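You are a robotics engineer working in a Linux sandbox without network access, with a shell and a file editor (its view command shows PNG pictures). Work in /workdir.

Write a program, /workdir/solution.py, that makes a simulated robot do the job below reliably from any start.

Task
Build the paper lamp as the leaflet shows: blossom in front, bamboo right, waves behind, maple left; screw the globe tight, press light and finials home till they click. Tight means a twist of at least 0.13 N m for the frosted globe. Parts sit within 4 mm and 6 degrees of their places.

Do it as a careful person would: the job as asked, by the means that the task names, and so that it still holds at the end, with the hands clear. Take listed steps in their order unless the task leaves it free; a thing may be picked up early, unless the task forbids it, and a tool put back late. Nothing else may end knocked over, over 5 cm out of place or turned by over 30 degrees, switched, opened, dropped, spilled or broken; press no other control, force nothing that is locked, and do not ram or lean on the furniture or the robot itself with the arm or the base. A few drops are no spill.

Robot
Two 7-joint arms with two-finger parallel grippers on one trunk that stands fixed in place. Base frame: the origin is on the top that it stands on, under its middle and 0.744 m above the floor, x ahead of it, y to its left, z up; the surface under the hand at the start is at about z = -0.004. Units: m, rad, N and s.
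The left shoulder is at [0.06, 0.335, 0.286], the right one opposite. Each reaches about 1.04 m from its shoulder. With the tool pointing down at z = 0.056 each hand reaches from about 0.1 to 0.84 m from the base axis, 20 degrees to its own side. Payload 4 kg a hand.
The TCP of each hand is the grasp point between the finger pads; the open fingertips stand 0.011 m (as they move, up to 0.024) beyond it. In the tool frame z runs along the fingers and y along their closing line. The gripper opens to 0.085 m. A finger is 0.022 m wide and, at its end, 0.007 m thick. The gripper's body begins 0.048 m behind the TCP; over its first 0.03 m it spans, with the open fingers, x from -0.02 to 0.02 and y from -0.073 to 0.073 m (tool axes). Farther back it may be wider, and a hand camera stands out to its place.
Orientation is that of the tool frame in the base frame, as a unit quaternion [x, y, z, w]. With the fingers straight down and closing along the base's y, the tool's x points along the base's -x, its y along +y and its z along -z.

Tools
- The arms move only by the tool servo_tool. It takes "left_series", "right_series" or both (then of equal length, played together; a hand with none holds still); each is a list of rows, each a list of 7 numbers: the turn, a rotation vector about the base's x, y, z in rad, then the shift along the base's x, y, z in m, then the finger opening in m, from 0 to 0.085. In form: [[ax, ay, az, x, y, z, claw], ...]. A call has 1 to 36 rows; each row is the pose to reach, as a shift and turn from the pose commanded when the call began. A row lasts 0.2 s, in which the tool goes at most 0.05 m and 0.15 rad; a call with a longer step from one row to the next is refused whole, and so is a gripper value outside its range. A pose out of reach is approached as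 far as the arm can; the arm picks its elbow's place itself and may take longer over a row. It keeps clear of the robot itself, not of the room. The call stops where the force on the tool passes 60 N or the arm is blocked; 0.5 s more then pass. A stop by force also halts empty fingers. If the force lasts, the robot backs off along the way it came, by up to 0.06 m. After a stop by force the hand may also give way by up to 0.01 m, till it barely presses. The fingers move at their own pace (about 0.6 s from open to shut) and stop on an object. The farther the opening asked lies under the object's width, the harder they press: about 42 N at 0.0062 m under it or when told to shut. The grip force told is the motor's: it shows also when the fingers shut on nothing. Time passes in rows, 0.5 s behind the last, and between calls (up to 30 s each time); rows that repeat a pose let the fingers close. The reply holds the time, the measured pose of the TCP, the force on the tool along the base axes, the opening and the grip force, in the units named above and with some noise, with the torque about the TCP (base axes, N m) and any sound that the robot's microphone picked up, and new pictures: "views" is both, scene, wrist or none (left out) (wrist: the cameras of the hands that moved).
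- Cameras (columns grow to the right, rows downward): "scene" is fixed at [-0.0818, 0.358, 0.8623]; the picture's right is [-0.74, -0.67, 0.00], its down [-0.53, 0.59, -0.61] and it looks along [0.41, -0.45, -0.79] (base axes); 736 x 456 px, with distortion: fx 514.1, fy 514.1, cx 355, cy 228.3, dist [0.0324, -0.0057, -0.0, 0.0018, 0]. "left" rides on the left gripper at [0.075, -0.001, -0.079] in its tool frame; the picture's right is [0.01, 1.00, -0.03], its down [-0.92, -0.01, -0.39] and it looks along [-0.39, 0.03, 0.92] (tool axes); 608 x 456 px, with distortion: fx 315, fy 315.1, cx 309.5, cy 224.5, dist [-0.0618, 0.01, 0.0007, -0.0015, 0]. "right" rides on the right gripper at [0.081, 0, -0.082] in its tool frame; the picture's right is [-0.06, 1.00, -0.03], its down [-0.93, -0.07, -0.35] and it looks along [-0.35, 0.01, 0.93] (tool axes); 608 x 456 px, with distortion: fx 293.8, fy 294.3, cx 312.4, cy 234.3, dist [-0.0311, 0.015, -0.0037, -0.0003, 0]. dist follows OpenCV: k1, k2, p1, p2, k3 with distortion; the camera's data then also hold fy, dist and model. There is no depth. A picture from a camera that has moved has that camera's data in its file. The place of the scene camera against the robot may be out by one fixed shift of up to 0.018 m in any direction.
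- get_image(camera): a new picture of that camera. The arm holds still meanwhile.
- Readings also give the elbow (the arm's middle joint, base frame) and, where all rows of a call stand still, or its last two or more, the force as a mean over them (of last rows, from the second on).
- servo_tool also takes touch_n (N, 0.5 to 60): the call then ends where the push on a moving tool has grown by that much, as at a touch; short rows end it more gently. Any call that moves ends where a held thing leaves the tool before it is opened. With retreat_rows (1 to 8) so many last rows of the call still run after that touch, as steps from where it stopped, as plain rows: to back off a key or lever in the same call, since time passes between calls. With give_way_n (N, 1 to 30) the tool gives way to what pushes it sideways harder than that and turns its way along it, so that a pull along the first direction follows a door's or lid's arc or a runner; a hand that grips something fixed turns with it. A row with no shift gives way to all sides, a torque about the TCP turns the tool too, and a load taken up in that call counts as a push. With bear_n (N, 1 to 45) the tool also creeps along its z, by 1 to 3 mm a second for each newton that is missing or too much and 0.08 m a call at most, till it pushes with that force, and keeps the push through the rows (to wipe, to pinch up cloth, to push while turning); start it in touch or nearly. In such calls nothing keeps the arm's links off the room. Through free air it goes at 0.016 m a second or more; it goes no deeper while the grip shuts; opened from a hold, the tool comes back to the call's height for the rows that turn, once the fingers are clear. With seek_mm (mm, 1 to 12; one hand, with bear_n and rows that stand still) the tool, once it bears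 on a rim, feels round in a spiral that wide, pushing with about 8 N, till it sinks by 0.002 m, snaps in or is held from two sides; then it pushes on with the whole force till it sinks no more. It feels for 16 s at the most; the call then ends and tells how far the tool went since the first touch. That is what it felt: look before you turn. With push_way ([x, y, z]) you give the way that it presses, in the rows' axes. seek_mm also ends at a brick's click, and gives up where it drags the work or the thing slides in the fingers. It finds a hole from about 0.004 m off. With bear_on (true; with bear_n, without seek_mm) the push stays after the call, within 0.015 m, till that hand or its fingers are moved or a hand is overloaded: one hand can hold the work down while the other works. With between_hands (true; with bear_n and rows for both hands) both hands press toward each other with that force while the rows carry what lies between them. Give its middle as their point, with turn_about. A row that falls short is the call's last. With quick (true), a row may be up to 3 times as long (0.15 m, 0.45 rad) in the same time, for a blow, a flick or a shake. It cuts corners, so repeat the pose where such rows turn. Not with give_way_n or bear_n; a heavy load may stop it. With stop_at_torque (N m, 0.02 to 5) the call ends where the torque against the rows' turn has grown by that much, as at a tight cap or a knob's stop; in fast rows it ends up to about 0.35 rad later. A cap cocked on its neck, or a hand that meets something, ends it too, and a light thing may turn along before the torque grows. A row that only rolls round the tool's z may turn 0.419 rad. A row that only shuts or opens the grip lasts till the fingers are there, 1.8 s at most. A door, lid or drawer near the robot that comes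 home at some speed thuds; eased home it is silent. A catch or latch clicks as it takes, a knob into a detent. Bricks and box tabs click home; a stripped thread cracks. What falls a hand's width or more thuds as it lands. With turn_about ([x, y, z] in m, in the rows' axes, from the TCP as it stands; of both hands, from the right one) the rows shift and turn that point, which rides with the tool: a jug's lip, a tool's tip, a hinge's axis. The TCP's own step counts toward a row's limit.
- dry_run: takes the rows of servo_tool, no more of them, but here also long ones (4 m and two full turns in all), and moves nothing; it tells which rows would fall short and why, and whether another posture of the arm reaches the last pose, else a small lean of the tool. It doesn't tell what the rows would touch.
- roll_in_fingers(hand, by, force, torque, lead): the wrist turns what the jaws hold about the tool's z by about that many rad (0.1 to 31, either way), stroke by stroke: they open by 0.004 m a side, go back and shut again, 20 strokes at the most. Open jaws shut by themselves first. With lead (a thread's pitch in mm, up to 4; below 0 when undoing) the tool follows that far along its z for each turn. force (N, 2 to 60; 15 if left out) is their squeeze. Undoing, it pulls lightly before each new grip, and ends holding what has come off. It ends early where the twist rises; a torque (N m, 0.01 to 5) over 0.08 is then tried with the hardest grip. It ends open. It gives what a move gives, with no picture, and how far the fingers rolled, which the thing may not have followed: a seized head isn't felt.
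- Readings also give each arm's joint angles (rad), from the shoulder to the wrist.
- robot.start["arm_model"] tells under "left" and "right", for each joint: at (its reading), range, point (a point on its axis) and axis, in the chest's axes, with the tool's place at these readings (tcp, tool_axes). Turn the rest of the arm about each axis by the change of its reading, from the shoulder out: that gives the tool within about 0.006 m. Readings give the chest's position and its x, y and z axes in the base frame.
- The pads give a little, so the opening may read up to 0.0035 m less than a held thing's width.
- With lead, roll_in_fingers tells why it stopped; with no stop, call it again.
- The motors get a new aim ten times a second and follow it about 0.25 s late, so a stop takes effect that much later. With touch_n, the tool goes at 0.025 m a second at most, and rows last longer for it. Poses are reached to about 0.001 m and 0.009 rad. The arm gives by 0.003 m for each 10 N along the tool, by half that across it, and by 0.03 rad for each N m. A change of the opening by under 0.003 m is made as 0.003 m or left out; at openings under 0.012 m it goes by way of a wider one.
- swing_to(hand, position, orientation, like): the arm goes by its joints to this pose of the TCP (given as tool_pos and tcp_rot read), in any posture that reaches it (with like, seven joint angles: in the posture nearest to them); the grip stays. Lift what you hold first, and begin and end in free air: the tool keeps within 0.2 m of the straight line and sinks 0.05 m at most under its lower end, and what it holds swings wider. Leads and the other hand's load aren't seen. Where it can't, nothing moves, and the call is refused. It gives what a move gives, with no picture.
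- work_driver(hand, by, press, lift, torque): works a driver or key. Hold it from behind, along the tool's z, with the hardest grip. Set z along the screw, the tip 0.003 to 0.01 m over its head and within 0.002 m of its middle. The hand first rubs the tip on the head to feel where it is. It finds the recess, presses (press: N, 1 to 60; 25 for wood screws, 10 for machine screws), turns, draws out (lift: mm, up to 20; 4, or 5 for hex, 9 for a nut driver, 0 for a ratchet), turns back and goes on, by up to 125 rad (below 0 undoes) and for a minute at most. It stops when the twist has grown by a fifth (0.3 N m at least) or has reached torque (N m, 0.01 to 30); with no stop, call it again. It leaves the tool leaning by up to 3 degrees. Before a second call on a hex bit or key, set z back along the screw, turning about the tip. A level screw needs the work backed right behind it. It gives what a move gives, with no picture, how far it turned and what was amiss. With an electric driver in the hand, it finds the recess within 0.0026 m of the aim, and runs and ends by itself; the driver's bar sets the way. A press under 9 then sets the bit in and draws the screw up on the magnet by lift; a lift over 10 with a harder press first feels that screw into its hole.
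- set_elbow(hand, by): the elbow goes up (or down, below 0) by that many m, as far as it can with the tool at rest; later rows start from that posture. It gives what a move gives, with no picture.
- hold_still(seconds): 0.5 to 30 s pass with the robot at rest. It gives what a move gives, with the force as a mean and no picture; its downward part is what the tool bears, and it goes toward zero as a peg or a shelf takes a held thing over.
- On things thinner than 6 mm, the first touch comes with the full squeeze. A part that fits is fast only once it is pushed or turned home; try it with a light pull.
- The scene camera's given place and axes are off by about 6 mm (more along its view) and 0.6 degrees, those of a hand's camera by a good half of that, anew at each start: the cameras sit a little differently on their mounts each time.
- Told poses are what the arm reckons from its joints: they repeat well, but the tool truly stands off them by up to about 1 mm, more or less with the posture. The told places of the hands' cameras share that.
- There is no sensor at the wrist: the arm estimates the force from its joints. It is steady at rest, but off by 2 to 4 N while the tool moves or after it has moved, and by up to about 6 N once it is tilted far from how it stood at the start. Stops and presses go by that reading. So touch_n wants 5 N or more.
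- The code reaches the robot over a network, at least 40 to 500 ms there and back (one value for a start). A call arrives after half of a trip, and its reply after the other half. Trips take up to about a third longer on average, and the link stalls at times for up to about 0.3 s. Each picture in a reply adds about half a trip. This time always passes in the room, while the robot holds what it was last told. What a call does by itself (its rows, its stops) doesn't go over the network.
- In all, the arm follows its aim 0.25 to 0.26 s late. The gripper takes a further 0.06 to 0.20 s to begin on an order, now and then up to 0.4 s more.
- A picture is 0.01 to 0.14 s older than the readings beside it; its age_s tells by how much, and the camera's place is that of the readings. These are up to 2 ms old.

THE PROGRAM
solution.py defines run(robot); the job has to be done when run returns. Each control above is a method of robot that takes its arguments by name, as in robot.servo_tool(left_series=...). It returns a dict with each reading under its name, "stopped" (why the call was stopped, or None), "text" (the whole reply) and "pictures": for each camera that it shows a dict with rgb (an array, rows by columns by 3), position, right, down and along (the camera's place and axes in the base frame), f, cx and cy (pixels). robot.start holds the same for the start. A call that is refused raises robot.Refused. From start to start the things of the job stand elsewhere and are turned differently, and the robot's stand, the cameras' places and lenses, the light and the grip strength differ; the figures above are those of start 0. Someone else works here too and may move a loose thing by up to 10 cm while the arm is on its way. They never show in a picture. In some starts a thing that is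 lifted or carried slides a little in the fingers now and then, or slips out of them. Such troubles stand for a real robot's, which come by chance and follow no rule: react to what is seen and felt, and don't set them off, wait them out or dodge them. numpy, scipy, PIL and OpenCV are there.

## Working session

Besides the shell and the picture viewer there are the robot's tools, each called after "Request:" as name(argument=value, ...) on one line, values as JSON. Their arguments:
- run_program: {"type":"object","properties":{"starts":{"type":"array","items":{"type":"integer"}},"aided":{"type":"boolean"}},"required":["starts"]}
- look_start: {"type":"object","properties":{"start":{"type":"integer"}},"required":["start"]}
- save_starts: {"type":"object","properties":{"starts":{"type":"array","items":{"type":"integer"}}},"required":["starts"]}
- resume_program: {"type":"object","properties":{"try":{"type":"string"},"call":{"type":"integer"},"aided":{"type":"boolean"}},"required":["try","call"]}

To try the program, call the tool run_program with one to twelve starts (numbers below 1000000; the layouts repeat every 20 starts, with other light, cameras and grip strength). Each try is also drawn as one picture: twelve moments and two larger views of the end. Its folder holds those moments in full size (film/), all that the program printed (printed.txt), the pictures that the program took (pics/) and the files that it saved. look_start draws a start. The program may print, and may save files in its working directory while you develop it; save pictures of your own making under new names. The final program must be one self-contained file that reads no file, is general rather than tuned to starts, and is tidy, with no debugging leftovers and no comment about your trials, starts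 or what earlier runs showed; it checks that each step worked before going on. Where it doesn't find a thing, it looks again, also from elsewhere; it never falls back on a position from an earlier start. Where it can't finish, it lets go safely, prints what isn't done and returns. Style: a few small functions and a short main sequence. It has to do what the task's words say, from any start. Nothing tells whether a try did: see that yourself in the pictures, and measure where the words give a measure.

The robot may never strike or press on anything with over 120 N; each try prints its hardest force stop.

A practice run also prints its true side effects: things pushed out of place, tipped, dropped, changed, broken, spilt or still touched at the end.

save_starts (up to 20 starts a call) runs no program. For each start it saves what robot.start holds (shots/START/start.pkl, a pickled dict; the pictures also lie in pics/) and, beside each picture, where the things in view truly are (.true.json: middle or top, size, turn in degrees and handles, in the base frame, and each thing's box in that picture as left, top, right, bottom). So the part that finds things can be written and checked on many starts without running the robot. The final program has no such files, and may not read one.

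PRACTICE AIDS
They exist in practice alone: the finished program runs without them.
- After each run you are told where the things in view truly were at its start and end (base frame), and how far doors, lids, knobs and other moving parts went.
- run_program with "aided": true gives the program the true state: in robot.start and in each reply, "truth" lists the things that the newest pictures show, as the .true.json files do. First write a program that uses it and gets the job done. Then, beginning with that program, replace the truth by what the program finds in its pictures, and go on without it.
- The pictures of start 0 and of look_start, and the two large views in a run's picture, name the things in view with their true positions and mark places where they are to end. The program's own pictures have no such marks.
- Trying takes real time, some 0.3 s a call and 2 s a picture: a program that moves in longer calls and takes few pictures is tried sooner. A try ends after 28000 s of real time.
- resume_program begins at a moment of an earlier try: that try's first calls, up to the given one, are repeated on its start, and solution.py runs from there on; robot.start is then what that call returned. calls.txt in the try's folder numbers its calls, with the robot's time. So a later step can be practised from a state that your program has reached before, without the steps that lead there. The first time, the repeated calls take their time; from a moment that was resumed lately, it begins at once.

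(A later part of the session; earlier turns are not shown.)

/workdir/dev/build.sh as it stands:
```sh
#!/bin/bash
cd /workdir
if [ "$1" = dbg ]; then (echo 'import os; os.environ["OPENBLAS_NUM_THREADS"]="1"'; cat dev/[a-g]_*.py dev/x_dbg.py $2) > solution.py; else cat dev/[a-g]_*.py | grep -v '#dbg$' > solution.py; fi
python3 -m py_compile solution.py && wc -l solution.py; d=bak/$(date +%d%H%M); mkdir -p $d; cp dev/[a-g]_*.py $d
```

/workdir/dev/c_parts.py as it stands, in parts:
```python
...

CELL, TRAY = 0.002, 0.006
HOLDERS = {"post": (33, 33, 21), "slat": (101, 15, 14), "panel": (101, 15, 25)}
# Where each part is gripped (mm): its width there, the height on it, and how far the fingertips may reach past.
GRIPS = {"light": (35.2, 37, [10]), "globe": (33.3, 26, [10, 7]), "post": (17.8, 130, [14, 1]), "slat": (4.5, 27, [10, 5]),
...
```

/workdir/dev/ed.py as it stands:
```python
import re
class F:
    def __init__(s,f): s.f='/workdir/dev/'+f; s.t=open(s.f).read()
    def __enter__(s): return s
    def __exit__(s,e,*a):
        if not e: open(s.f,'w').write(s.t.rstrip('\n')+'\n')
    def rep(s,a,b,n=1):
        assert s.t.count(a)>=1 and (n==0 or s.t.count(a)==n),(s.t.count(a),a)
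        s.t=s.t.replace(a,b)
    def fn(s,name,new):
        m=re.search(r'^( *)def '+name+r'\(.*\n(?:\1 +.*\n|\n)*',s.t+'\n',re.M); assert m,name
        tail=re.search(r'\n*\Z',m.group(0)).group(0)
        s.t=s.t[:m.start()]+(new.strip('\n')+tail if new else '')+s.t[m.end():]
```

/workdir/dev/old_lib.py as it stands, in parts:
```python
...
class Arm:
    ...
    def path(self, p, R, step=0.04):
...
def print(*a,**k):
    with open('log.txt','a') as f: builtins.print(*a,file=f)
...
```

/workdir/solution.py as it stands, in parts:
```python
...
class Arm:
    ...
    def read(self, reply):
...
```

Request:
run_program(starts=[741,742,743,744,745,746,747,748,749,751,753,757], aided=true)

```text
start 741: the program ran to its end; ended at 1507 s after 705 calls; force stops 0; side effects: none; picture: runs/038_start741/film.png
truly, at the start (base frame, m): lamp base middle [0.283, 0.028, 0.007], turned -93.0 degrees; grooved post middle [0.425, 0.226, 0.08], turned 97.0 degrees; grooved post middle [0.431, 0.174, 0.08], turned 97.0 degrees; grooved post middle [0.354, 0.217, 0.08], turned 97.0 degrees; grooved post middle [0.361, 0.165, 0.08], turned 97.0 degrees; lacquered slat middle [0.343, -0.287, 0.014], turned 112.0 degrees; blossom panel middle [0.453, -0.243, 0.047], turned -68.0 degrees; lacquered slat middle [0.299, -0.178, 0.014], turned 112.0 degrees; bamboo panel middle [0.41, -0.134, 0.047], turned -68.0 degrees; lacquered slat middle [0.406, -0.263, 0.014], turned 108.0 degrees; wave panel middle [0.528, -0.213, 0.047], turned -68.0 degrees; lacquered slat middle [0.348, -0.158, 0.014], turned 112.0 degrees; maple panel middle [0.484, -0.104, 0.047], turned -68.0 degrees; top frame middle [0.376, 0.315, 0.021], turned 96.0 degrees; frosted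 globe middle [0.273, 0.2, 0.015], turned -69.0 degrees; brass finial middle [0.246, 0.286, 0.009], turned -6.0 degrees
truly, at the end (base frame, m): lamp base middle [0.282, 0.027, 0.007], turned -94.0 degrees; grooved post middle [0.232, -0.018, 0.084], turned -3.0 degrees; grooved post middle [0.238, 0.077, 0.084], turned -4.0 degrees; grooved post middle [0.326, -0.023, 0.084], turned -3.0 degrees; lacquered slat middle [0.28, -0.02, 0.037], turned -3.0 degrees; blossom panel middle [0.235, 0.03, 0.1], turned -94.0 degrees; lacquered slat middle [0.235, 0.03, 0.037], turned 86.0 degrees; bamboo panel middle [0.28, -0.021, 0.1], turned 176.0 degrees; wave panel middle [0.33, 0.024, 0.1], turned -94.0 degrees; lacquered slat middle [0.33, 0.024, 0.037], turned 86.0 degrees; top frame middle [0.282, 0.028, 0.17], turned 86.0 degrees; battery light middle [0.282, 0.027, 0.03], turned -80.0 degrees; frosted globe middle [0.282, 0.027, 0.071], turned 29.0 degrees; brass finial middle [0.238, 0.077, 0.167], turned -43.0 degrees; brass finial middle [0.326, -0.023, 0.167], turned 93.0 degrees; brass finial middle [0.232, -0.018, 0.167], turned 170.0 degrees

start 742: the program ran to its end; ended at 1542 s after 772 calls; force stops 0; side effects: none; picture: runs/038_start742/film.png
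truly, at the start (base frame, m): lamp base middle [0.259, -0.101, 0.009], turned -83.0 degrees; grooved post middle [0.408, 0.069, 0.083], turned 88.0 degrees; grooved post middle [0.407, 0.017, 0.083], turned 88.0 degrees; grooved post middle [0.337, 0.071, 0.083], turned 88.0 degrees; grooved post middle [0.335, 0.019, 0.083], turned 88.0 degrees; lacquered slat middle [0.277, -0.381, 0.016], turned 96.0 degrees; blossom panel middle [0.379, -0.376, 0.049], turned -82.0 degrees; lacquered slat middle [0.228, -0.268, 0.016], turned 97.0 degrees; bamboo panel middle [0.363, -0.259, 0.049], turned -82.0 degrees; lacquered slat middle [0.313, -0.385, 0.016], turned 98.0 degrees; wave panel middle [0.46, -0.365, 0.049], turned -82.0 degrees; lacquered slat middle [0.269, -0.273, 0.016], turned 116.0 degrees; maple panel middle [0.442, -0.249, 0.049], turned 98.0 degrees; top frame middle [0.374, 0.165, 0.023], turned -90.0 degrees; battery light middle [0.263, 0.062, 0.018], turned 100.0 degrees; frosted globe middle [0.258, 0.171, 0.017], turned -130.0 degrees
truly, at the end (base frame, m): lamp base middle [0.258, -0.102, 0.009], turned -83.0 degrees; grooved post middle [0.217, -0.155, 0.087], turned -173.0 degrees; grooved post middle [0.205, -0.06, 0.087], turned 7.0 degrees; grooved post middle [0.312, -0.143, 0.087], turned 7.0 degrees; lacquered slat middle [0.305, -0.096, 0.039], turned -83.0 degrees; blossom panel middle [0.211, -0.108, 0.102], turned 97.0 degrees; lacquered slat middle [0.211, -0.107, 0.039], turned 97.0 degrees; bamboo panel middle [0.265, -0.149, 0.102], turned -173.0 degrees; wave panel middle [0.305, -0.096, 0.102], turned -83.0 degrees; lacquered slat middle [0.264, -0.149, 0.039], turned 7.0 degrees; top frame middle [0.258, -0.101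, 0.173], turned -83.0 degrees; battery light middle [0.258, -0.102, 0.032], turned 49.0 degrees; frosted globe middle [0.258, -0.102, 0.073], turned -123.0 degrees; brass finial middle [0.205, -0.06, 0.17], turned -74.0 degrees; brass finial middle [0.299, -0.048, 0.17], turned 116.0 degrees; brass finial middle [0.312, -0.143, 0.17], turned -149.0 degrees

start 743: the program ran to its end; ended at 1326 s after 669 calls; force stops 0; side effects: none; picture: runs/038_start743/film.png
truly, at the start (base frame, m): lamp base middle [0.331, -0.07, 0.016], turned -89.0 degrees; grooved post middle [0.512, 0.11, 0.097], turned 87.0 degrees; grooved post middle [0.509, 0.052, 0.097], turned 87.0 degrees; grooved post middle [0.432, 0.114, 0.097], turned 87.0 degrees; grooved post middle [0.43, 0.056, 0.097], turned 87.0 degrees; lacquered slat middle [0.243, -0.379, 0.023], turned 89.0 degrees; blossom panel middle [0.392, -0.379, 0.059], turned -93.0 degrees; lacquered slat middle [0.267, -0.242, 0.023], turned 87.0 degrees; bamboo panel middle [0.399, -0.248, 0.059], turned -93.0 degrees; lacquered slat middle [0.307, -0.389, 0.023], turned 87.0 degrees; wave panel middle [0.482, -0.384, 0.059], turned -93.0 degrees; lacquered slat middle [0.312, -0.246, 0.023], turned 89.0 degrees; maple panel middle [0.488, -0.253, 0.059], turned -93.0 degrees; top frame middle [0.478, 0.223, 0.03], turned 87.0 degrees; battery light middle [0.369, 0.245, 0.025], turned -60.0 degrees; frosted globe middle [0.353, 0.14, 0.024], turned 77.0 degrees
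truly, at the end (base frame, m): lamp base middle [0.331, -0.07, 0.016], turned -89.0 degrees; grooved post middle [0.28, -0.124, 0.101], turned 2.0 degrees; grooved post middle [0.278, -0.018, 0.101], turned 0.0 degrees; grooved post middle [0.386, -0.122, 0.101], turned -179.0 degrees; grooved post middle [0.383, -0.016, 0.101], turned 91.0 degrees; lacquered slat middle [0.33, -0.017, 0.048], turned -179.0 degrees; blossom panel middle [0.278, -0.071, 0.119], turned -89.0 degrees; lacquered slat middle [0.384, -0.069, 0.048], turned 91.0 degrees; bamboo panel middle [0.332, -0.123, 0.119], turned -179.0 degrees; lacquered slat middle [0.333, -0.123, 0.048], turned 1.0 degrees; wave panel middle [0.385, -0.069, 0.119], turned -89.0 degrees; lacquered slat middle [0.279, -0.071, 0.048], turned 91.0 degrees; maple panel middle [0.33, -0.017, 0.119], turned -179.0 degrees; top frame middle [0.331, -0.07, 0.198], turned 91.0 degrees; battery light middle [0.331, -0.07, 0.04], turned -146.0 degrees; frosted globe middle [0.332, -0.07, 0.087], turned 139.0 degrees

start 744: the program ran to its end; ended at 1325 s after 670 calls; force stops 0; side effects: none; picture: runs/038_start744/film.png
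truly, at the start (base frame, m): lamp base middle [0.227, -0.058, 0.012], turned 4.0 degrees; grooved post middle [0.411, 0.139, 0.092], turned 95.0 degrees; grooved post middle [0.415, 0.082, 0.092], turned 95.0 degrees; grooved post middle [0.333, 0.132, 0.092], turned 95.0 degrees; grooved post middle [0.338, 0.075, 0.092], turned 95.0 degrees; lacquered slat middle [0.208, -0.35, 0.019], turned 94.0 degrees; blossom panel middle [0.337, -0.34, 0.055], turned -86.0 degrees; lacquered slat middle [0.198, -0.222, 0.019], turned 94.0 degrees; bamboo panel middle [0.329, -0.212, 0.055], turned 94.0 degrees; lacquered slat middle [0.243, -0.338, 0.019], turned 93.0 degrees; wave panel middle [0.425, -0.333, 0.055], turned -86.0 degrees; lacquered slat middle [0.255, -0.217, 0.019], turned 94.0 degrees; maple panel middle [0.416, -0.205, 0.055], turned -86.0 degrees; top frame middle [0.361, 0.239, 0.026], turned 95.0 degrees; battery light middle [0.261, 0.246, 0.032], turned -72.0 degrees; frosted globe middle [0.257, 0.098, 0.02], turned -134.0 degrees
truly, at the end (base frame, m): lamp base middle [0.226, -0.058, 0.012], turned 4.0 degrees; grooved post middle [0.178, -0.113, 0.096], turned 4.0 degrees; grooved post middle [0.171, -0.01, 0.096], turned -86.0 degrees; lacquered slat middle [0.223, -0.006, 0.044], turned -176.0 degrees; blossom panel middle [0.175, -0.062, 0.113], turned -86.0 degrees; lacquered slat middle [0.229, -0.11, 0.044], turned 4.0 degrees; bamboo panel middle [0.23, -0.11, 0.113], turned 4.0 degrees; lacquered slat middle [0.174, -0.061, 0.044], turned 94.0 degrees; maple panel middle [0.224, -0.006, 0.113], turned -176.0 degrees; top frame middle [0.227, -0.058, 0.19], turned 94.0 degrees; battery light middle [0.226, -0.058, 0.036], turned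 -48.0 degrees; frosted globe middle [0.226, -0.058, 0.081], turned 10.0 degrees; brass finial middle [0.178, -0.113, 0.186], turned 44.0 degrees; brass finial middle [0.281, -0.106, 0.186], turned -116.0 degrees; brass finial middle [0.275, -0.003, 0.186], turned -111.0 degrees; brass finial middle [0.171, -0.01, 0.186], turned -113.0 degrees

start 745: the program ran to its end; ended at 1430 s after 694 calls; force stops 0; side effects: none; picture: runs/038_start745/film.png
truly, at the start (base frame, m): lamp base middle [0.344, -0.097, 0.01], turned -88.0 degrees; grooved post middle [0.44, 0.127, 0.087], turned 100.0 degrees; grooved post middle [0.421, 0.071, 0.087], turned 85.0 degrees; grooved post middle [0.367, 0.114, 0.087], turned 100.0 degrees; grooved post middle [0.376, 0.06, 0.087], turned -169.0 degrees; lacquered slat middle [0.335, -0.405, 0.017], turned 105.0 degrees; blossom panel middle [0.455, -0.372, 0.052], turned -75.0 degrees; lacquered slat middle [0.302, -0.286, 0.017], turned 105.0 degrees; bamboo panel middle [0.535, -0.35, 0.052], turned 105.0 degrees; lacquered slat middle [0.369, -0.397, 0.017], turned 98.0 degrees; wave panel middle [0.421, -0.253, 0.052], turned 105.0 degrees; lacquered slat middle [0.333, -0.271, 0.017], turned 100.0 degrees; maple panel middle [0.503, -0.231, 0.052], turned 105.0 degrees; top frame middle [0.385, 0.218, 0.024], turned -170.0 degrees; battery light middle [0.279, 0.218, 0.03], turned -43.0 degrees; frosted globe middle [0.319, 0.077, 0.018], turned 44.0 degrees
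truly, at the end (base frame, m): lamp base middle [0.344, -0.097, 0.01], turned -88.0 degrees; grooved post middle [0.296, -0.148, 0.091], turned -178.0 degrees; grooved post middle [0.293, -0.048, 0.091], turned -88.0 degrees; grooved post middle [0.395, -0.145, 0.091], turned 2.0 degrees; grooved post middle [0.393, -0.045, 0.091], turned -178.0 degrees; lacquered slat middle [0.295, -0.098, 0.041], turned 92.0 degrees; blossom panel middle [0.295, -0.098, 0.108], turned 91.0 degrees; lacquered slat middle [0.343, -0.047, 0.041], turned 2.0 degrees; bamboo panel middle [0.346, -0.146, 0.108], turned 2.0 degrees; lacquered slat middle [0.346, -0.146, 0.041], turned 2.0 degrees; lacquered slat middle [0.394, -0.095, 0.041], turned 92.0 degrees; maple panel middle [0.343, -0.047, 0.108], turned 1.0 degrees; top frame middle [0.344, -0.096, 0.182], turned 92.0 degrees; frosted globe middle [0.344, -0.097, 0.077], turned 30.0 degrees; brass finial middle [0.293, -0.048, 0.178], turned -22.0 degrees; brass finial middle [0.393, -0.045, 0.178], turned 39.0 degrees

start 746: the program ran to its end; ended at 1490 s after 751 calls; force stops 0; side effects: none; picture: runs/038_start746/film.png
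truly, at the start (base frame, m): lamp base middle [0.286, 0.011, 0.01], turned -94.0 degrees; grooved post middle [0.493, 0.187, 0.087], turned 87.0 degrees; grooved post middle [0.49, 0.133, 0.087], turned 87.0 degrees; grooved post middle [0.418, 0.19, 0.087], turned 87.0 degrees; grooved post middle [0.416, 0.136, 0.087], turned 87.0 degrees; blossom panel middle [0.387, -0.277, 0.051], turned -86.0 degrees; lacquered slat middle [0.255, -0.163, 0.017], turned 94.0 degrees; bamboo panel middle [0.379, -0.154, 0.051], turned -86.0 degrees; lacquered slat middle [0.318, -0.282, 0.017], turned -86.0 degrees; wave panel middle [0.47, -0.272, 0.051], turned 94.0 degrees; lacquered slat middle [0.309, -0.159, 0.017], turned 94.0 degrees; maple panel middle [0.463, -0.149, 0.051], turned -86.0 degrees; top frame middle [0.458, 0.28, 0.024], turned -92.0 degrees; battery light middle [0.338, 0.325, 0.019], turned 58.0 degrees; frosted globe middle [0.33, 0.242, 0.018], turned -21.0 degrees; brass finial middle [0.328, 0.17, 0.012], turned -70.0 degrees
truly, at the end (base frame, m): lamp base middle [0.284, 0.013, 0.01], turned -94.0 degrees; grooved post middle [0.231, -0.033, 0.091], turned 176.0 degrees; grooved post middle [0.238, 0.066, 0.091], turned -94.0 degrees; grooved post middle [0.337, 0.058, 0.091], turned 176.0 degrees; lacquered slat middle [0.28, -0.037, 0.041], turned -4.0 degrees; blossom panel middle [0.235, 0.017, 0.107], turned -94.0 degrees; lacquered slat middle [0.235, 0.016, 0.041], turned 86.0 degrees; bamboo panel middle [0.28, -0.037, 0.107], turned 176.0 degrees; lacquered slat middle [0.288, 0.062, 0.041], turned -5.0 degrees; wave panel middle [0.333, 0.009, 0.107], turned 85.0 degrees; maple panel middle [0.287, 0.062, 0.107], turned -4.0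 degrees; top frame middle [0.284, 0.013, 0.181], turned -94.0 degrees; battery light middle [0.284, 0.013, 0.034], turned -24.0 degrees; frosted globe middle [0.284, 0.013, 0.077], turned -156.0 degrees; brass finial middle [0.337, 0.058, 0.177], turned 92.0 degrees; brass finial middle [0.238, 0.066, 0.177], turned -27.0 degrees

start 747: the program ran to its end; ended at 1334 s after 690 calls; force stops 0; side effects: none; picture: runs/038_start747/film.png
truly, at the start (base frame, m): lamp base middle [0.237, -0.143, 0.009], turned -76.0 degrees; grooved post middle [0.374, 0.107, 0.081], turned 108.0 degrees; grooved post middle [0.392, 0.058, 0.081], turned 110.0 degrees; grooved post middle [0.308, 0.083, 0.081], turned 110.0 degrees; grooved post middle [0.326, 0.035, 0.081], turned 110.0 degrees; lacquered slat middle [0.341, -0.39, 0.016], turned 115.0 degrees; blossom panel middle [0.441, -0.359, 0.048], turned -66.0 degrees; lacquered slat middle [0.298, -0.276, 0.016], turned 127.0 degrees; bamboo panel middle [0.393, -0.254, 0.048], turned -66.0 degrees; lacquered slat middle [0.381, -0.386, 0.016], turned -66.0 degrees; wave panel middle [0.513, -0.326, 0.048], turned -66.0 degrees; lacquered slat middle [0.336, -0.262, 0.016], turned 116.0 degrees; maple panel middle [0.466, -0.221, 0.048], turned -66.0 degrees; top frame middle [0.308, 0.182, 0.022], turned 110.0 degrees; battery light middle [0.197, 0.176, 0.018], turned 14.0 degrees; frosted globe middle [0.233, 0.131, 0.025], turned 162.0 degrees
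truly, at the end (base frame, m): lamp base middle [0.237, -0.143, 0.009], turned -77.0 degrees; grooved post middle [0.271, -0.086, 0.085], turned -167.0 degrees; grooved post middle [0.181, -0.108, 0.085], turned -166.0 degrees; grooved post middle [0.202, -0.199, 0.085], turned -167.0 degrees; blossom panel middle [0.191, -0.153, 0.1], turned 103.0 degrees; bamboo panel middle [0.248, -0.188, 0.1], turned -167.0 degrees; lacquered slat middle [0.226, -0.097, 0.038], turned 13.0 degrees; wave panel middle [0.283, -0.132, 0.1], turned -77.0 degrees; lacquered slat middle [0.192, -0.153, 0.038], turned 103.0 degrees; maple panel middle [0.226, -0.097, 0.1], turned -167.0 degrees; top frame middle [0.237, -0.143, 0.17], turned 103.0 degrees; battery light middle [0.237, -0.143, 0.031], turned 130.0 degrees; frosted globe middle [0.237, -0.143, 0.072], turned -53.0 degrees; brass finial middle [0.181, -0.108, 0.166], turned -108.0 degrees; brass finial middle [0.293, -0.177, 0.166], turned 89.0 degrees; brass finial middle [0.272, -0.086, 0.166], turned -148.0 degrees

start 748: the program ran to its end; ended at 1376 s after 676 calls; force stops 0; side effects: none; picture: runs/038_start748/film.png
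truly, at the start (base frame, m): lamp base middle [0.326, -0.196, 0.006], turned -163.0 degrees; grooved post middle [0.491, -0.008, 0.078], turned 95.0 degrees; grooved post middle [0.496, -0.059, 0.078], turned 95.0 degrees; grooved post middle [0.421, -0.015, 0.078], turned 95.0 degrees; grooved post middle [0.426, -0.066, 0.078], turned 95.0 degrees; lacquered slat middle [0.238, -0.536, 0.013], turned 94.0 degrees; blossom panel middle [0.355, -0.527, 0.045], turned -86.0 degrees; lacquered slat middle [0.229, -0.42, 0.013], turned -86.0 degrees; bamboo panel middle [0.346, -0.411, 0.045], turned -86.0 degrees; lacquered slat middle [0.272, -0.524, 0.013], turned 90.0 degrees; wave panel middle [0.434, -0.521, 0.045], turned -86.0 degrees; lacquered slat middle [0.281, -0.416, 0.013], turned -86.0 degrees; maple panel middle [0.424, -0.406, 0.045], turned 94.0 degrees; top frame middle [0.446, 0.082, 0.019], turned 95.0 degrees; battery light middle [0.33, 0.113, 0.025], turned 157.0 degrees; frosted globe middle [0.379, -0.058, 0.014], turned 113.0 degrees
truly, at the end (base frame, m): lamp base middle [0.327, -0.197, 0.006], turned -164.0 degrees; grooved post middle [0.269, -0.166, 0.082], turned 106.0 degrees; grooved post middle [0.295, -0.256, 0.082], turned -74.0 degrees; grooved post middle [0.359, -0.139, 0.082], turned 16.0 degrees; grooved post middle [0.385, -0.229, 0.082], turned 106.0 degrees; lacquered slat middle [0.282, -0.211, 0.035], turned -74.0 degrees; blossom panel middle [0.282, -0.21, 0.098], turned -74.0 degrees; lacquered slat middle [0.314, -0.152, 0.035], turned -164.0 degrees; bamboo panel middle [0.341, -0.242, 0.098], turned 16.0 degrees; wave panel middle [0.372, -0.184, 0.098], turned 106.0 degrees; lacquered slat middle [0.372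, -0.184, 0.035], turned 106.0 degrees; maple panel middle [0.314, -0.152, 0.098], turned 17.0 degrees; top frame middle [0.328, -0.197, 0.167], turned 106.0 degrees; frosted globe middle [0.327, -0.197, 0.069], turned 0.0 degrees; brass finial middle [0.269, -0.165, 0.164], turned 20.0 degrees; brass finial middle [0.295, -0.256, 0.164], turned 15.0 degrees

start 749: the program ran to its end; ended at 1382 s after 691 calls; force stops 0; side effects: none; picture: runs/038_start749/film.png
truly, at the start (base frame, m): lamp base middle [0.256, -0.104, 0.005], turned -89.0 degrees; grooved post middle [0.447, 0.053, 0.077], turned 78.0 degrees; grooved post middle [0.437, 0.003, 0.077], turned 78.0 degrees; grooved post middle [0.378, 0.068, 0.077], turned 78.0 degrees; grooved post middle [0.368, 0.017, 0.077], turned 78.0 degrees; lacquered slat middle [0.177, -0.39, 0.011], turned 83.0 degrees; blossom panel middle [0.28, -0.406, 0.044], turned -98.0 degrees; lacquered slat middle [0.18, -0.274, 0.011], turned 82.0 degrees; bamboo panel middle [0.297, -0.29, 0.044], turned -98.0 degrees; lacquered slat middle [0.226, -0.402, 0.011], turned 83.0 degrees; wave panel middle [0.358, -0.417, 0.044], turned 82.0 degrees; lacquered slat middle [0.232, -0.281, 0.011], turned 82.0 degrees; maple panel middle [0.375, -0.301, 0.044], turned 82.0 degrees; top frame middle [0.423, 0.148, 0.018], turned 74.0 degrees; battery light middle [0.334, 0.171, 0.023], turned -126.0 degrees; frosted globe middle [0.289, 0.151, 0.012], turned 113.0 degrees
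truly, at the end (base frame, m): lamp base middle [0.255, -0.104, 0.005], turned -89.0 degrees; grooved post middle [0.209, -0.151, 0.081], turned -179.0 degrees; grooved post middle [0.208, -0.057, 0.081], turned 91.0 degrees; grooved post middle [0.303, -0.15, 0.081], turned 1.0 degrees; lacquered slat middle [0.303, -0.103, 0.034], turned 91.0 degrees; blossom panel middle [0.208, -0.103, 0.096], turned 90.0 degrees; lacquered slat middle [0.256, -0.151, 0.034], turned 1.0 degrees; bamboo panel middle [0.256, -0.151, 0.096], turned 0.0 degrees; wave panel middle [0.303, -0.103, 0.096], turned 91.0 degrees; lacquered slat middle [0.209, -0.104, 0.034], turned 91.0 degrees; top frame middle [0.255, -0.104, 0.166], turned 91.0 degrees; battery light middle [0.256, -0.104, 0.027], turned -38.0 degrees; frosted globe middle [0.256, -0.104, 0.068], turned -10.0 degrees; brass finial middle [0.208, -0.057, 0.163], turned -162.0 degrees; brass finial middle [0.302, -0.056, 0.163], turned -56.0 degrees; brass finial middle [0.303, -0.15, 0.163], turned 20.0 degrees

start 751: the program ran to its end; ended at 1525 s after 717 calls; force stops 0; side effects: none; picture: runs/038_start751/film.png
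truly, at the start (base frame, m): lamp base middle [0.258, -0.203, 0.011], turned -98.0 degrees; grooved post middle [0.444, 0.007, 0.084], turned 93.0 degrees; grooved post middle [0.447, -0.045, 0.084], turned 93.0 degrees; grooved post middle [0.349, -0.014, 0.084], turned 103.0 degrees; grooved post middle [0.376, -0.049, 0.084], turned 93.0 degrees; lacquered slat middle [0.24, -0.53, 0.018], turned 93.0 degrees; blossom panel middle [0.373, -0.522, 0.05], turned -89.0 degrees; lacquered slat middle [0.236, -0.423, 0.018], turned 88.0 degrees; bamboo panel middle [0.369, -0.404, 0.05], turned 91.0 degrees; lacquered slat middle [0.285, -0.536, 0.018], turned 78.0 degrees; wave panel middle [0.454, -0.52, 0.05], turned -89.0 degrees; lacquered slat middle [0.304, -0.406, 0.018], turned 91.0 degrees; maple panel middle [0.451, -0.402, 0.05], turned -89.0 degrees; top frame middle [0.402, 0.1, 0.024], turned 93.0 degrees; battery light middle [0.301, 0.112, 0.03], turned -88.0 degrees; frosted globe middle [0.298, 0.026, 0.018], turned -73.0 degrees
truly, at the end (base frame, m): lamp base middle [0.256, -0.201, 0.011], turned -98.0 degrees; grooved post middle [0.203, -0.242, 0.088], turned 172.0 degrees; grooved post middle [0.216, -0.148, 0.088], turned -8.0 degrees; grooved post middle [0.31, -0.161, 0.088], turned 82.0 degrees; grooved post middle [0.297, -0.255, 0.088], turned -8.0 degrees; lacquered slat middle [0.25, -0.248, 0.04], turned 172.0 degrees; blossom panel middle [0.209, -0.195, 0.103], turned 82.0 degrees; lacquered slat middle [0.263, -0.154, 0.04], turned 172.0 degrees; bamboo panel middle [0.25, -0.248, 0.103], turned -7.0 degrees; wave panel middle [0.303, -0.208, 0.103], turned -98.0 degrees; lacquered slat middle [0.209, -0.195, 0.04],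 turned 82.0 degrees; maple panel middle [0.263, -0.154, 0.103], turned 172.0 degrees; top frame middle [0.257, -0.202, 0.174], turned -98.0 degrees; battery light middle [0.256, -0.201, 0.033], turned -46.0 degrees; frosted globe middle [0.256, -0.202, 0.075], turned 52.0 degrees; brass finial middle [0.297, -0.255, 0.171], turned 135.0 degrees

start 753: the program ran to its end; ended at 1423 s after 666 calls; force stops 0; side effects: none; picture: runs/038_start753/film.png
truly, at the start (base frame, m): lamp base middle [0.264, 0.144, 0.013], turned -99.0 degrees; grooved post middle [0.494, 0.273, 0.093], turned 74.0 degrees; grooved post middle [0.478, 0.217, 0.093], turned 74.0 degrees; grooved post middle [0.418, 0.294, 0.093], turned 74.0 degrees; grooved post middle [0.403, 0.239, 0.093], turned 74.0 degrees; lacquered slat middle [0.2, -0.177, 0.02], turned 84.0 degrees; blossom panel middle [0.42, -0.199, 0.056], turned 84.0 degrees; lacquered slat middle [0.225, -0.047, 0.02], turned 86.0 degrees; bamboo panel middle [0.343, -0.061, 0.056], turned -96.0 degrees; lacquered slat middle [0.234, -0.179, 0.02], turned 78.0 degrees; wave panel middle [0.331, -0.19, 0.056], turned 84.0 degrees; lacquered slat middle [0.248, -0.062, 0.02], turned 91.0 degrees; maple panel middle [0.432, -0.07, 0.056], turned -96.0 degrees; top frame middle [0.476, 0.379, 0.027], turned 74.0 degrees; battery light middle [0.383, 0.44, 0.022], turned 20.0 degrees; frosted globe middle [0.353, 0.339, 0.021], turned -138.0 degrees
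truly, at the end (base frame, m): lamp base middle [0.264, 0.144, 0.013], turned -99.0 degrees; grooved post middle [0.221, 0.204, 0.098], turned 171.0 degrees; grooved post middle [0.204, 0.101, 0.098], turned 171.0 degrees; grooved post middle [0.324, 0.187, 0.098], turned -9.0 degrees; lacquered slat middle [0.256, 0.092, 0.045], turned -9.0 degrees; blossom panel middle [0.212, 0.152, 0.115], turned -99.0 degrees; lacquered slat middle [0.272, 0.195, 0.045], turned -9.0 degrees; bamboo panel middle [0.256, 0.092, 0.115], turned 171.0 degrees; maple panel middle [0.273, 0.196, 0.115], turned 171.0 degrees; top frame middle [0.264, 0.143, 0.193], turned -99.0 degrees; battery light middle [0.264, 0.144, 0.037], turned -149.0 degrees; frosted globe middle [0.264, 0.144, 0.083], turned 64.0 degrees; brass finial middle [0.308, 0.083, 0.189], turned 169.0 degrees; brass finial middle [0.324, 0.187, 0.189], turned -90.0 degrees; brass finial middle [0.204, 0.101, 0.189], turned -37.0 degrees; brass finial middle [0.221, 0.204, 0.189], turned 112.0 degrees

start 757: the program ran to its end; ended at 1583 s after 766 calls; force stops 0; side effects: none; picture: runs/038_start757/film.png
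truly, at the start (base frame, m): lamp base middle [0.296, -0.082, 0.011], turned 16.0 degrees; grooved post middle [0.459, 0.14, 0.085], turned -76.0 degrees; grooved post middle [0.471, 0.088, 0.085], turned 103.0 degrees; grooved post middle [0.389, 0.124, 0.085], turned 103.0 degrees; grooved post middle [0.401, 0.072, 0.085], turned 103.0 degrees; lacquered slat middle [0.405, -0.414, 0.017], turned -64.0 degrees; blossom panel middle [0.513, -0.361, 0.051], turned -64.0 degrees; lacquered slat middle [0.353, -0.306, 0.017], turned 116.0 degrees; bamboo panel middle [0.461, -0.254, 0.051], turned -64.0 degrees; lacquered slat middle [0.453, -0.391, 0.017], turned -64.0 degrees; wave panel middle [0.586, -0.326, 0.051], turned 116.0 degrees; lacquered slat middle [0.415, -0.286, 0.017], turned 116.0 degrees; maple panel middle [0.535, -0.218, 0.051], turned -64.0 degrees; top frame middle [0.401, 0.219, 0.024], turned -167.0 degrees; battery light middle [0.237, 0.174, 0.019], turned -87.0 degrees; frosted globe middle [0.295, 0.118, 0.018], turned -87.0 degrees
truly, at the end (base frame, m): lamp base middle [0.296, -0.082, 0.011], turned 16.0 degrees; grooved post middle [0.263, -0.142, 0.089], turned 16.0 degrees; grooved post middle [0.236, -0.049, 0.089], turned -164.0 degrees; grooved post middle [0.355, -0.115, 0.089], turned 16.0 degrees; grooved post middle [0.328, -0.023, 0.089], turned -164.0 degrees; lacquered slat middle [0.309, -0.128, 0.04], turned -164.0 degrees; blossom panel middle [0.249, -0.096, 0.104], turned -74.0 degrees; lacquered slat middle [0.249, -0.096, 0.04], turned 106.0 degrees; bamboo panel middle [0.309, -0.128, 0.104], turned -164.0 degrees; lacquered slat middle [0.282, -0.036, 0.04], turned -164.0 degrees; wave panel middle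 [0.342, -0.069, 0.104], turned 106.0 degrees; maple panel middle [0.282, -0.036, 0.104], turned -164.0 degrees; top frame middle [0.295, -0.083, 0.176], turned 106.0 degrees; battery light middle [0.296, -0.082, 0.033], turned -173.0 degrees; frosted globe middle [0.296, -0.082, 0.075], turned 4.0 degrees; brass finial middle [0.263, -0.142, 0.173], turned -105.0 degrees
```

```bash
cd /workdir/dev; ./ov 038 500; cat ../runs/038_*/printed.txt | head; for d in ../runs/038_*; do echo -n "${d##*start} twist: "; grep "  twist" $d/log.txt | awk '{printf "%s:%s ",$4,$5}'; echo -n " snaps "; grep -c "heard: snap" $d/log.txt; done; ls ../runs/038_start741/film; python -c "
import cv2;print(cv2.imread('/workdir/runs/038_start741/film.png').shape)"
```

```text
741:  #45 REFUSED;
742:  #79 !slat was not where it had been; #124 ~panel caught on a post;
743:  #23 REFUSED; #162 !finial was not where it had been;
744: 
745:  #19 !light was not where it had been; #104 !slat slipped out of fingers; #147 !frame slipped out of fingers;
746:  #22 !light lies differently; #40 REFUSED; #181 REFUSED;
747:  #22 !light was not where it had been; #99 !slat was not where it had been;
748: 
749:  #94 REFUSED;
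751:  #158 !finial was not where it had been;
753:  #29 REFUSED;#52 rival 0.448 0.453;
757:  #23 !light was not where it had been; #41 REFUSED; #52 REFUSED;
741 twist: 8:0.040 22:0.040 36:0.010 8:0.090 22:0.190 36:0.250  snaps 5
742 twist: 8:0.120 22:0.080 36:0.340  snaps 5
743 twist: 8:0.350  snaps 5
744 twist: 8:0.150 22:0.150 36:0.600  snaps 5
745 twist: 8:0.100 22:0.510  snaps 5
746 twist: 8:0.140 22:0.160 36:0.610  snaps 5
747 twist: 8:0.120 22:0.440  snaps 5
748 twist: 8:0.130 22:0.110 36:0.410  snaps 5
749 twist: 8:0.070 22:0.080 36:0.120 8:0.090 22:0.120 36:0.200  snaps 5
751 twist: 8:0.400  snaps 5
753 twist: 8:0.140 22:0.340  snaps 5
757 twist: 8:0.130 22:0.500  snaps 5
00_0s.png
01_41s.png
02_76s.png
03_139s.png
04_207s.png
05_292s.png
06_470s.png
07_664s.png
08_918s.png
09_1191s.png
10_1323s.png
11_1507s.png
(1000, 1280, 3)
```

View /workdir/runs/038_start743/film.png

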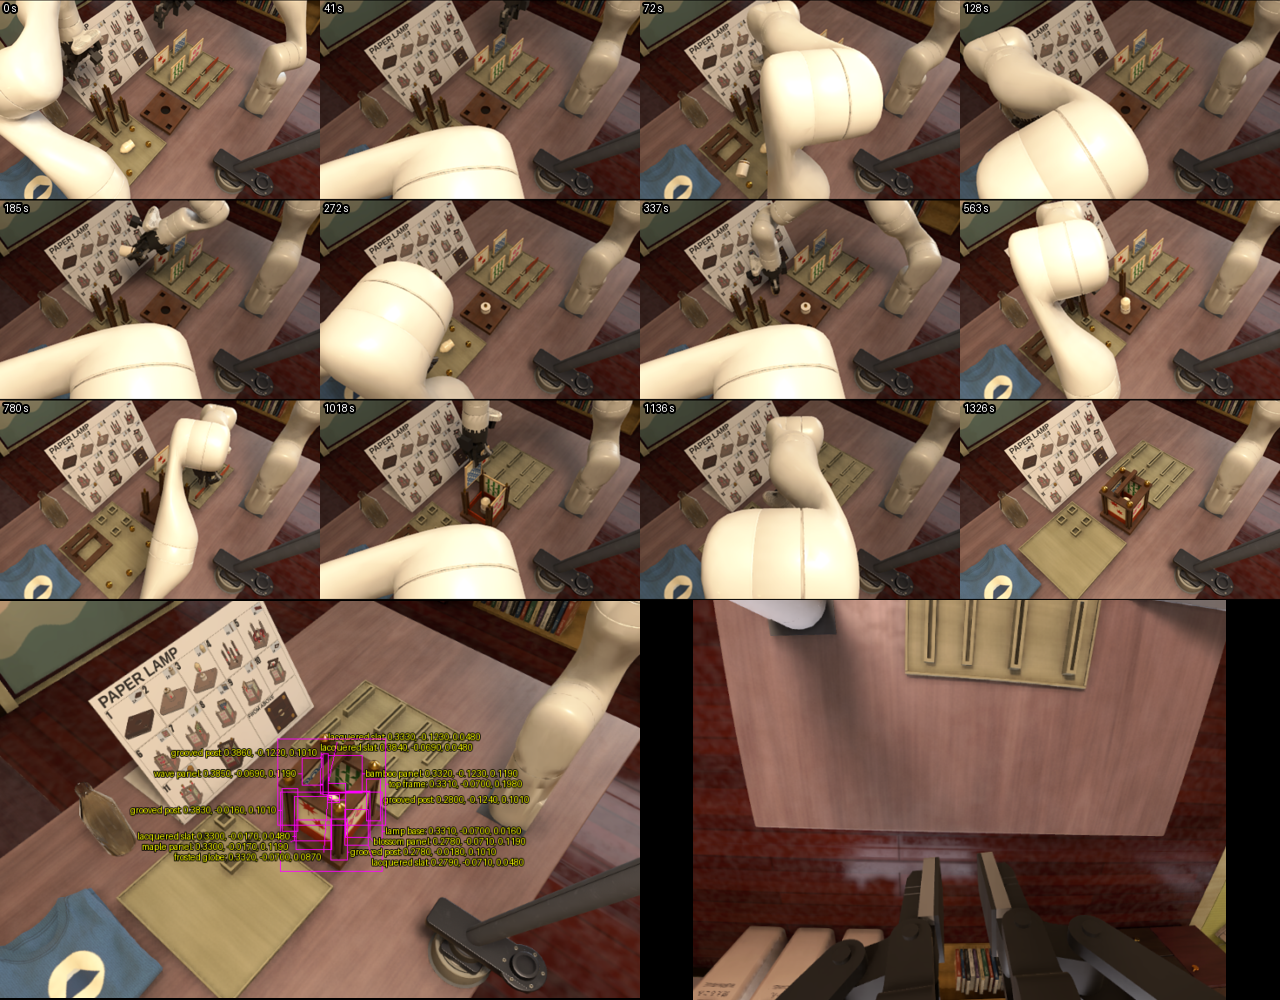

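```bash
cd /workdir; python - <<'E'
import sys; sys.path.insert(0,'/workdir/dev')
from ed import F
with F('c_parts.py') as f:
    f.rep('''CELL, TRAY = 0.002, 0.006
HOLDERS''','''CELL, TRAY = 0.002, 0.006
# The sizes (mm) of the holders in which parts stand on the trays.
HOLDERS''')
E
dev/build.sh; grep -n "dbg\|[^.]log(\|open(\|pickle\|savez\|truth\|imwrite" solution.py; python -m pyflakes solution.py 2>&1 | head; awk 'length>130' solution.py | wc -l; grep -n "#" solution.py | grep -v "# -----"; sed -n 1,100p solution.py
```

```text
1564 solution.py
python3.13: No module named pyflakes
1
196:# Ranges of log red/green and log green/blue against the base's wood, and of log brightness against the picture.
205:# Stuffs that stand out from the tray: in which channel, over what width at most (m), and how much brighter (log).
385:# The sizes (mm) of the holders in which parts stand on the trays.
387:# Where each part is gripped (mm): its width there, the height on it, and how far the fingertips may reach past.
1150:# Each further try at putting a part aims off by so much (mm, in the tool's frame).
1230:    # A post's first grip may wedge it in its holder; letting go once frees it.
"""Builds the paper lamp as its leaflet shows, with the hand cameras as the only eyes."""
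import collections
import copy
import functools
import itertools

import cv2
import numpy as np
from scipy.spatial import ConvexHull
from scipy.spatial.transform import Rotation

X, Y, UP = np.eye(3)
OPEN = 0.085


class Mishap(Exception):
    """A step did not go as planned."""


class Stuck(Exception):
    """The job can't be finished."""


class Lost(Mishap):
    """A part of some kind has to be looked for near a point."""

    def __init__(self, text, kind, point):
        super().__init__(text)
        self.kind, self.point = kind, point


# ---------------------------------------------------------------- geometry

def vec(*v):
    return np.array(v, float)


def length(v):
    return np.linalg.norm(v, axis=-1)


def unit(v):
    return v / (length(v)[..., None] + 1e-12)


def turn(v):
    return Rotation.from_rotvec(v).as_matrix()


def rotvec(R):
    return cv2.Rodrigues(R)[0].ravel()


def wrap(a, period=2 * np.pi):
    return (a + period / 2) % period - period / 2


def arc(a, b):
    """Rotation vector of the shortest turn from direction a to direction b."""
    c = np.cross(a, b)
    return unit(c) * np.arctan2(length(c), a @ b)


class Pose:
    def __init__(self, p=(0, 0, 0), R=np.eye(3)):
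        self.p, self.R = np.array(p, float), R

    def __matmul__(self, other):
        return Pose(self(other.p), self.R @ other.R)

    def __call__(self, points):
        return np.asarray(points) @ self.R.T + self.p

    def __add__(self, shift):
        return Pose(self.p + shift, self.R)

    @property
    def inv(self):
        return Pose(-self.p @ self.R, self.R.T)

    def nudged(self, twist):
        return self @ Pose(twist[:3], turn(twist[3:6]))


def down(yaw=0.0, lean=(0, 0, 0)):
    """Tool axes with the fingers down, turned by yaw and then leant."""
    return turn(lean) @ turn(UP * yaw) @ np.diag([-1.0, 1.0, -1.0])


def yaw_and_lean(R):
    lean = arc(-UP, R[:, 2])
    y = turn(-lean) @ R[:, 1]
    return np.arctan2(-y[0], y[1]), lean


def fingertip(opening):
    """How far the fingertips stand beyond the TCP."""
    return np.sqrt(0.0572**2 - (opening / 2 - 0.0053)**2) - 0.0326
```

```bash
cd /workdir; awk 'length>128{print NR": "$0}' solution.py; python - <<'E'
import ast,builtins,re
src=open('solution.py').read(); t=ast.parse(src)
defs=[n.name for n in ast.walk(t) if isinstance(n,(ast.FunctionDef,ast.ClassDef))]
print('unused',[d for d in defs if len(re.findall(r'\b'+d+r'\b',src))<2 and not d.startswith('__')])
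stored={n.id for n in ast.walk(t) if isinstance(n,ast.Name) and isinstance(n.ctx,ast.Store)}|{a.arg for a in ast.walk(t) if isinstance(a,ast.arg)}|set(defs)|{h.name for h in ast.walk(t) if isinstance(h,ast.ExceptHandler)}|{(a.asname or a.name) for a in ast.walk(t) if isinstance(a,ast.alias)}
print('undefined',{n.id for n in ast.walk(t) if isinstance(n,ast.Name)}-stored-set(dir(builtins)))
E
cp solution.py bak/final_candidate.py
```

```text
998:             moves = [(0, 0, 0, 0, 0, yaw) for yaw in np.arange(-0.7, 0.8, 0.1)] + [(*way, 0, 0, 0) for way in circle(0.007, 0, n=8)]
unused []
undefined set()
```

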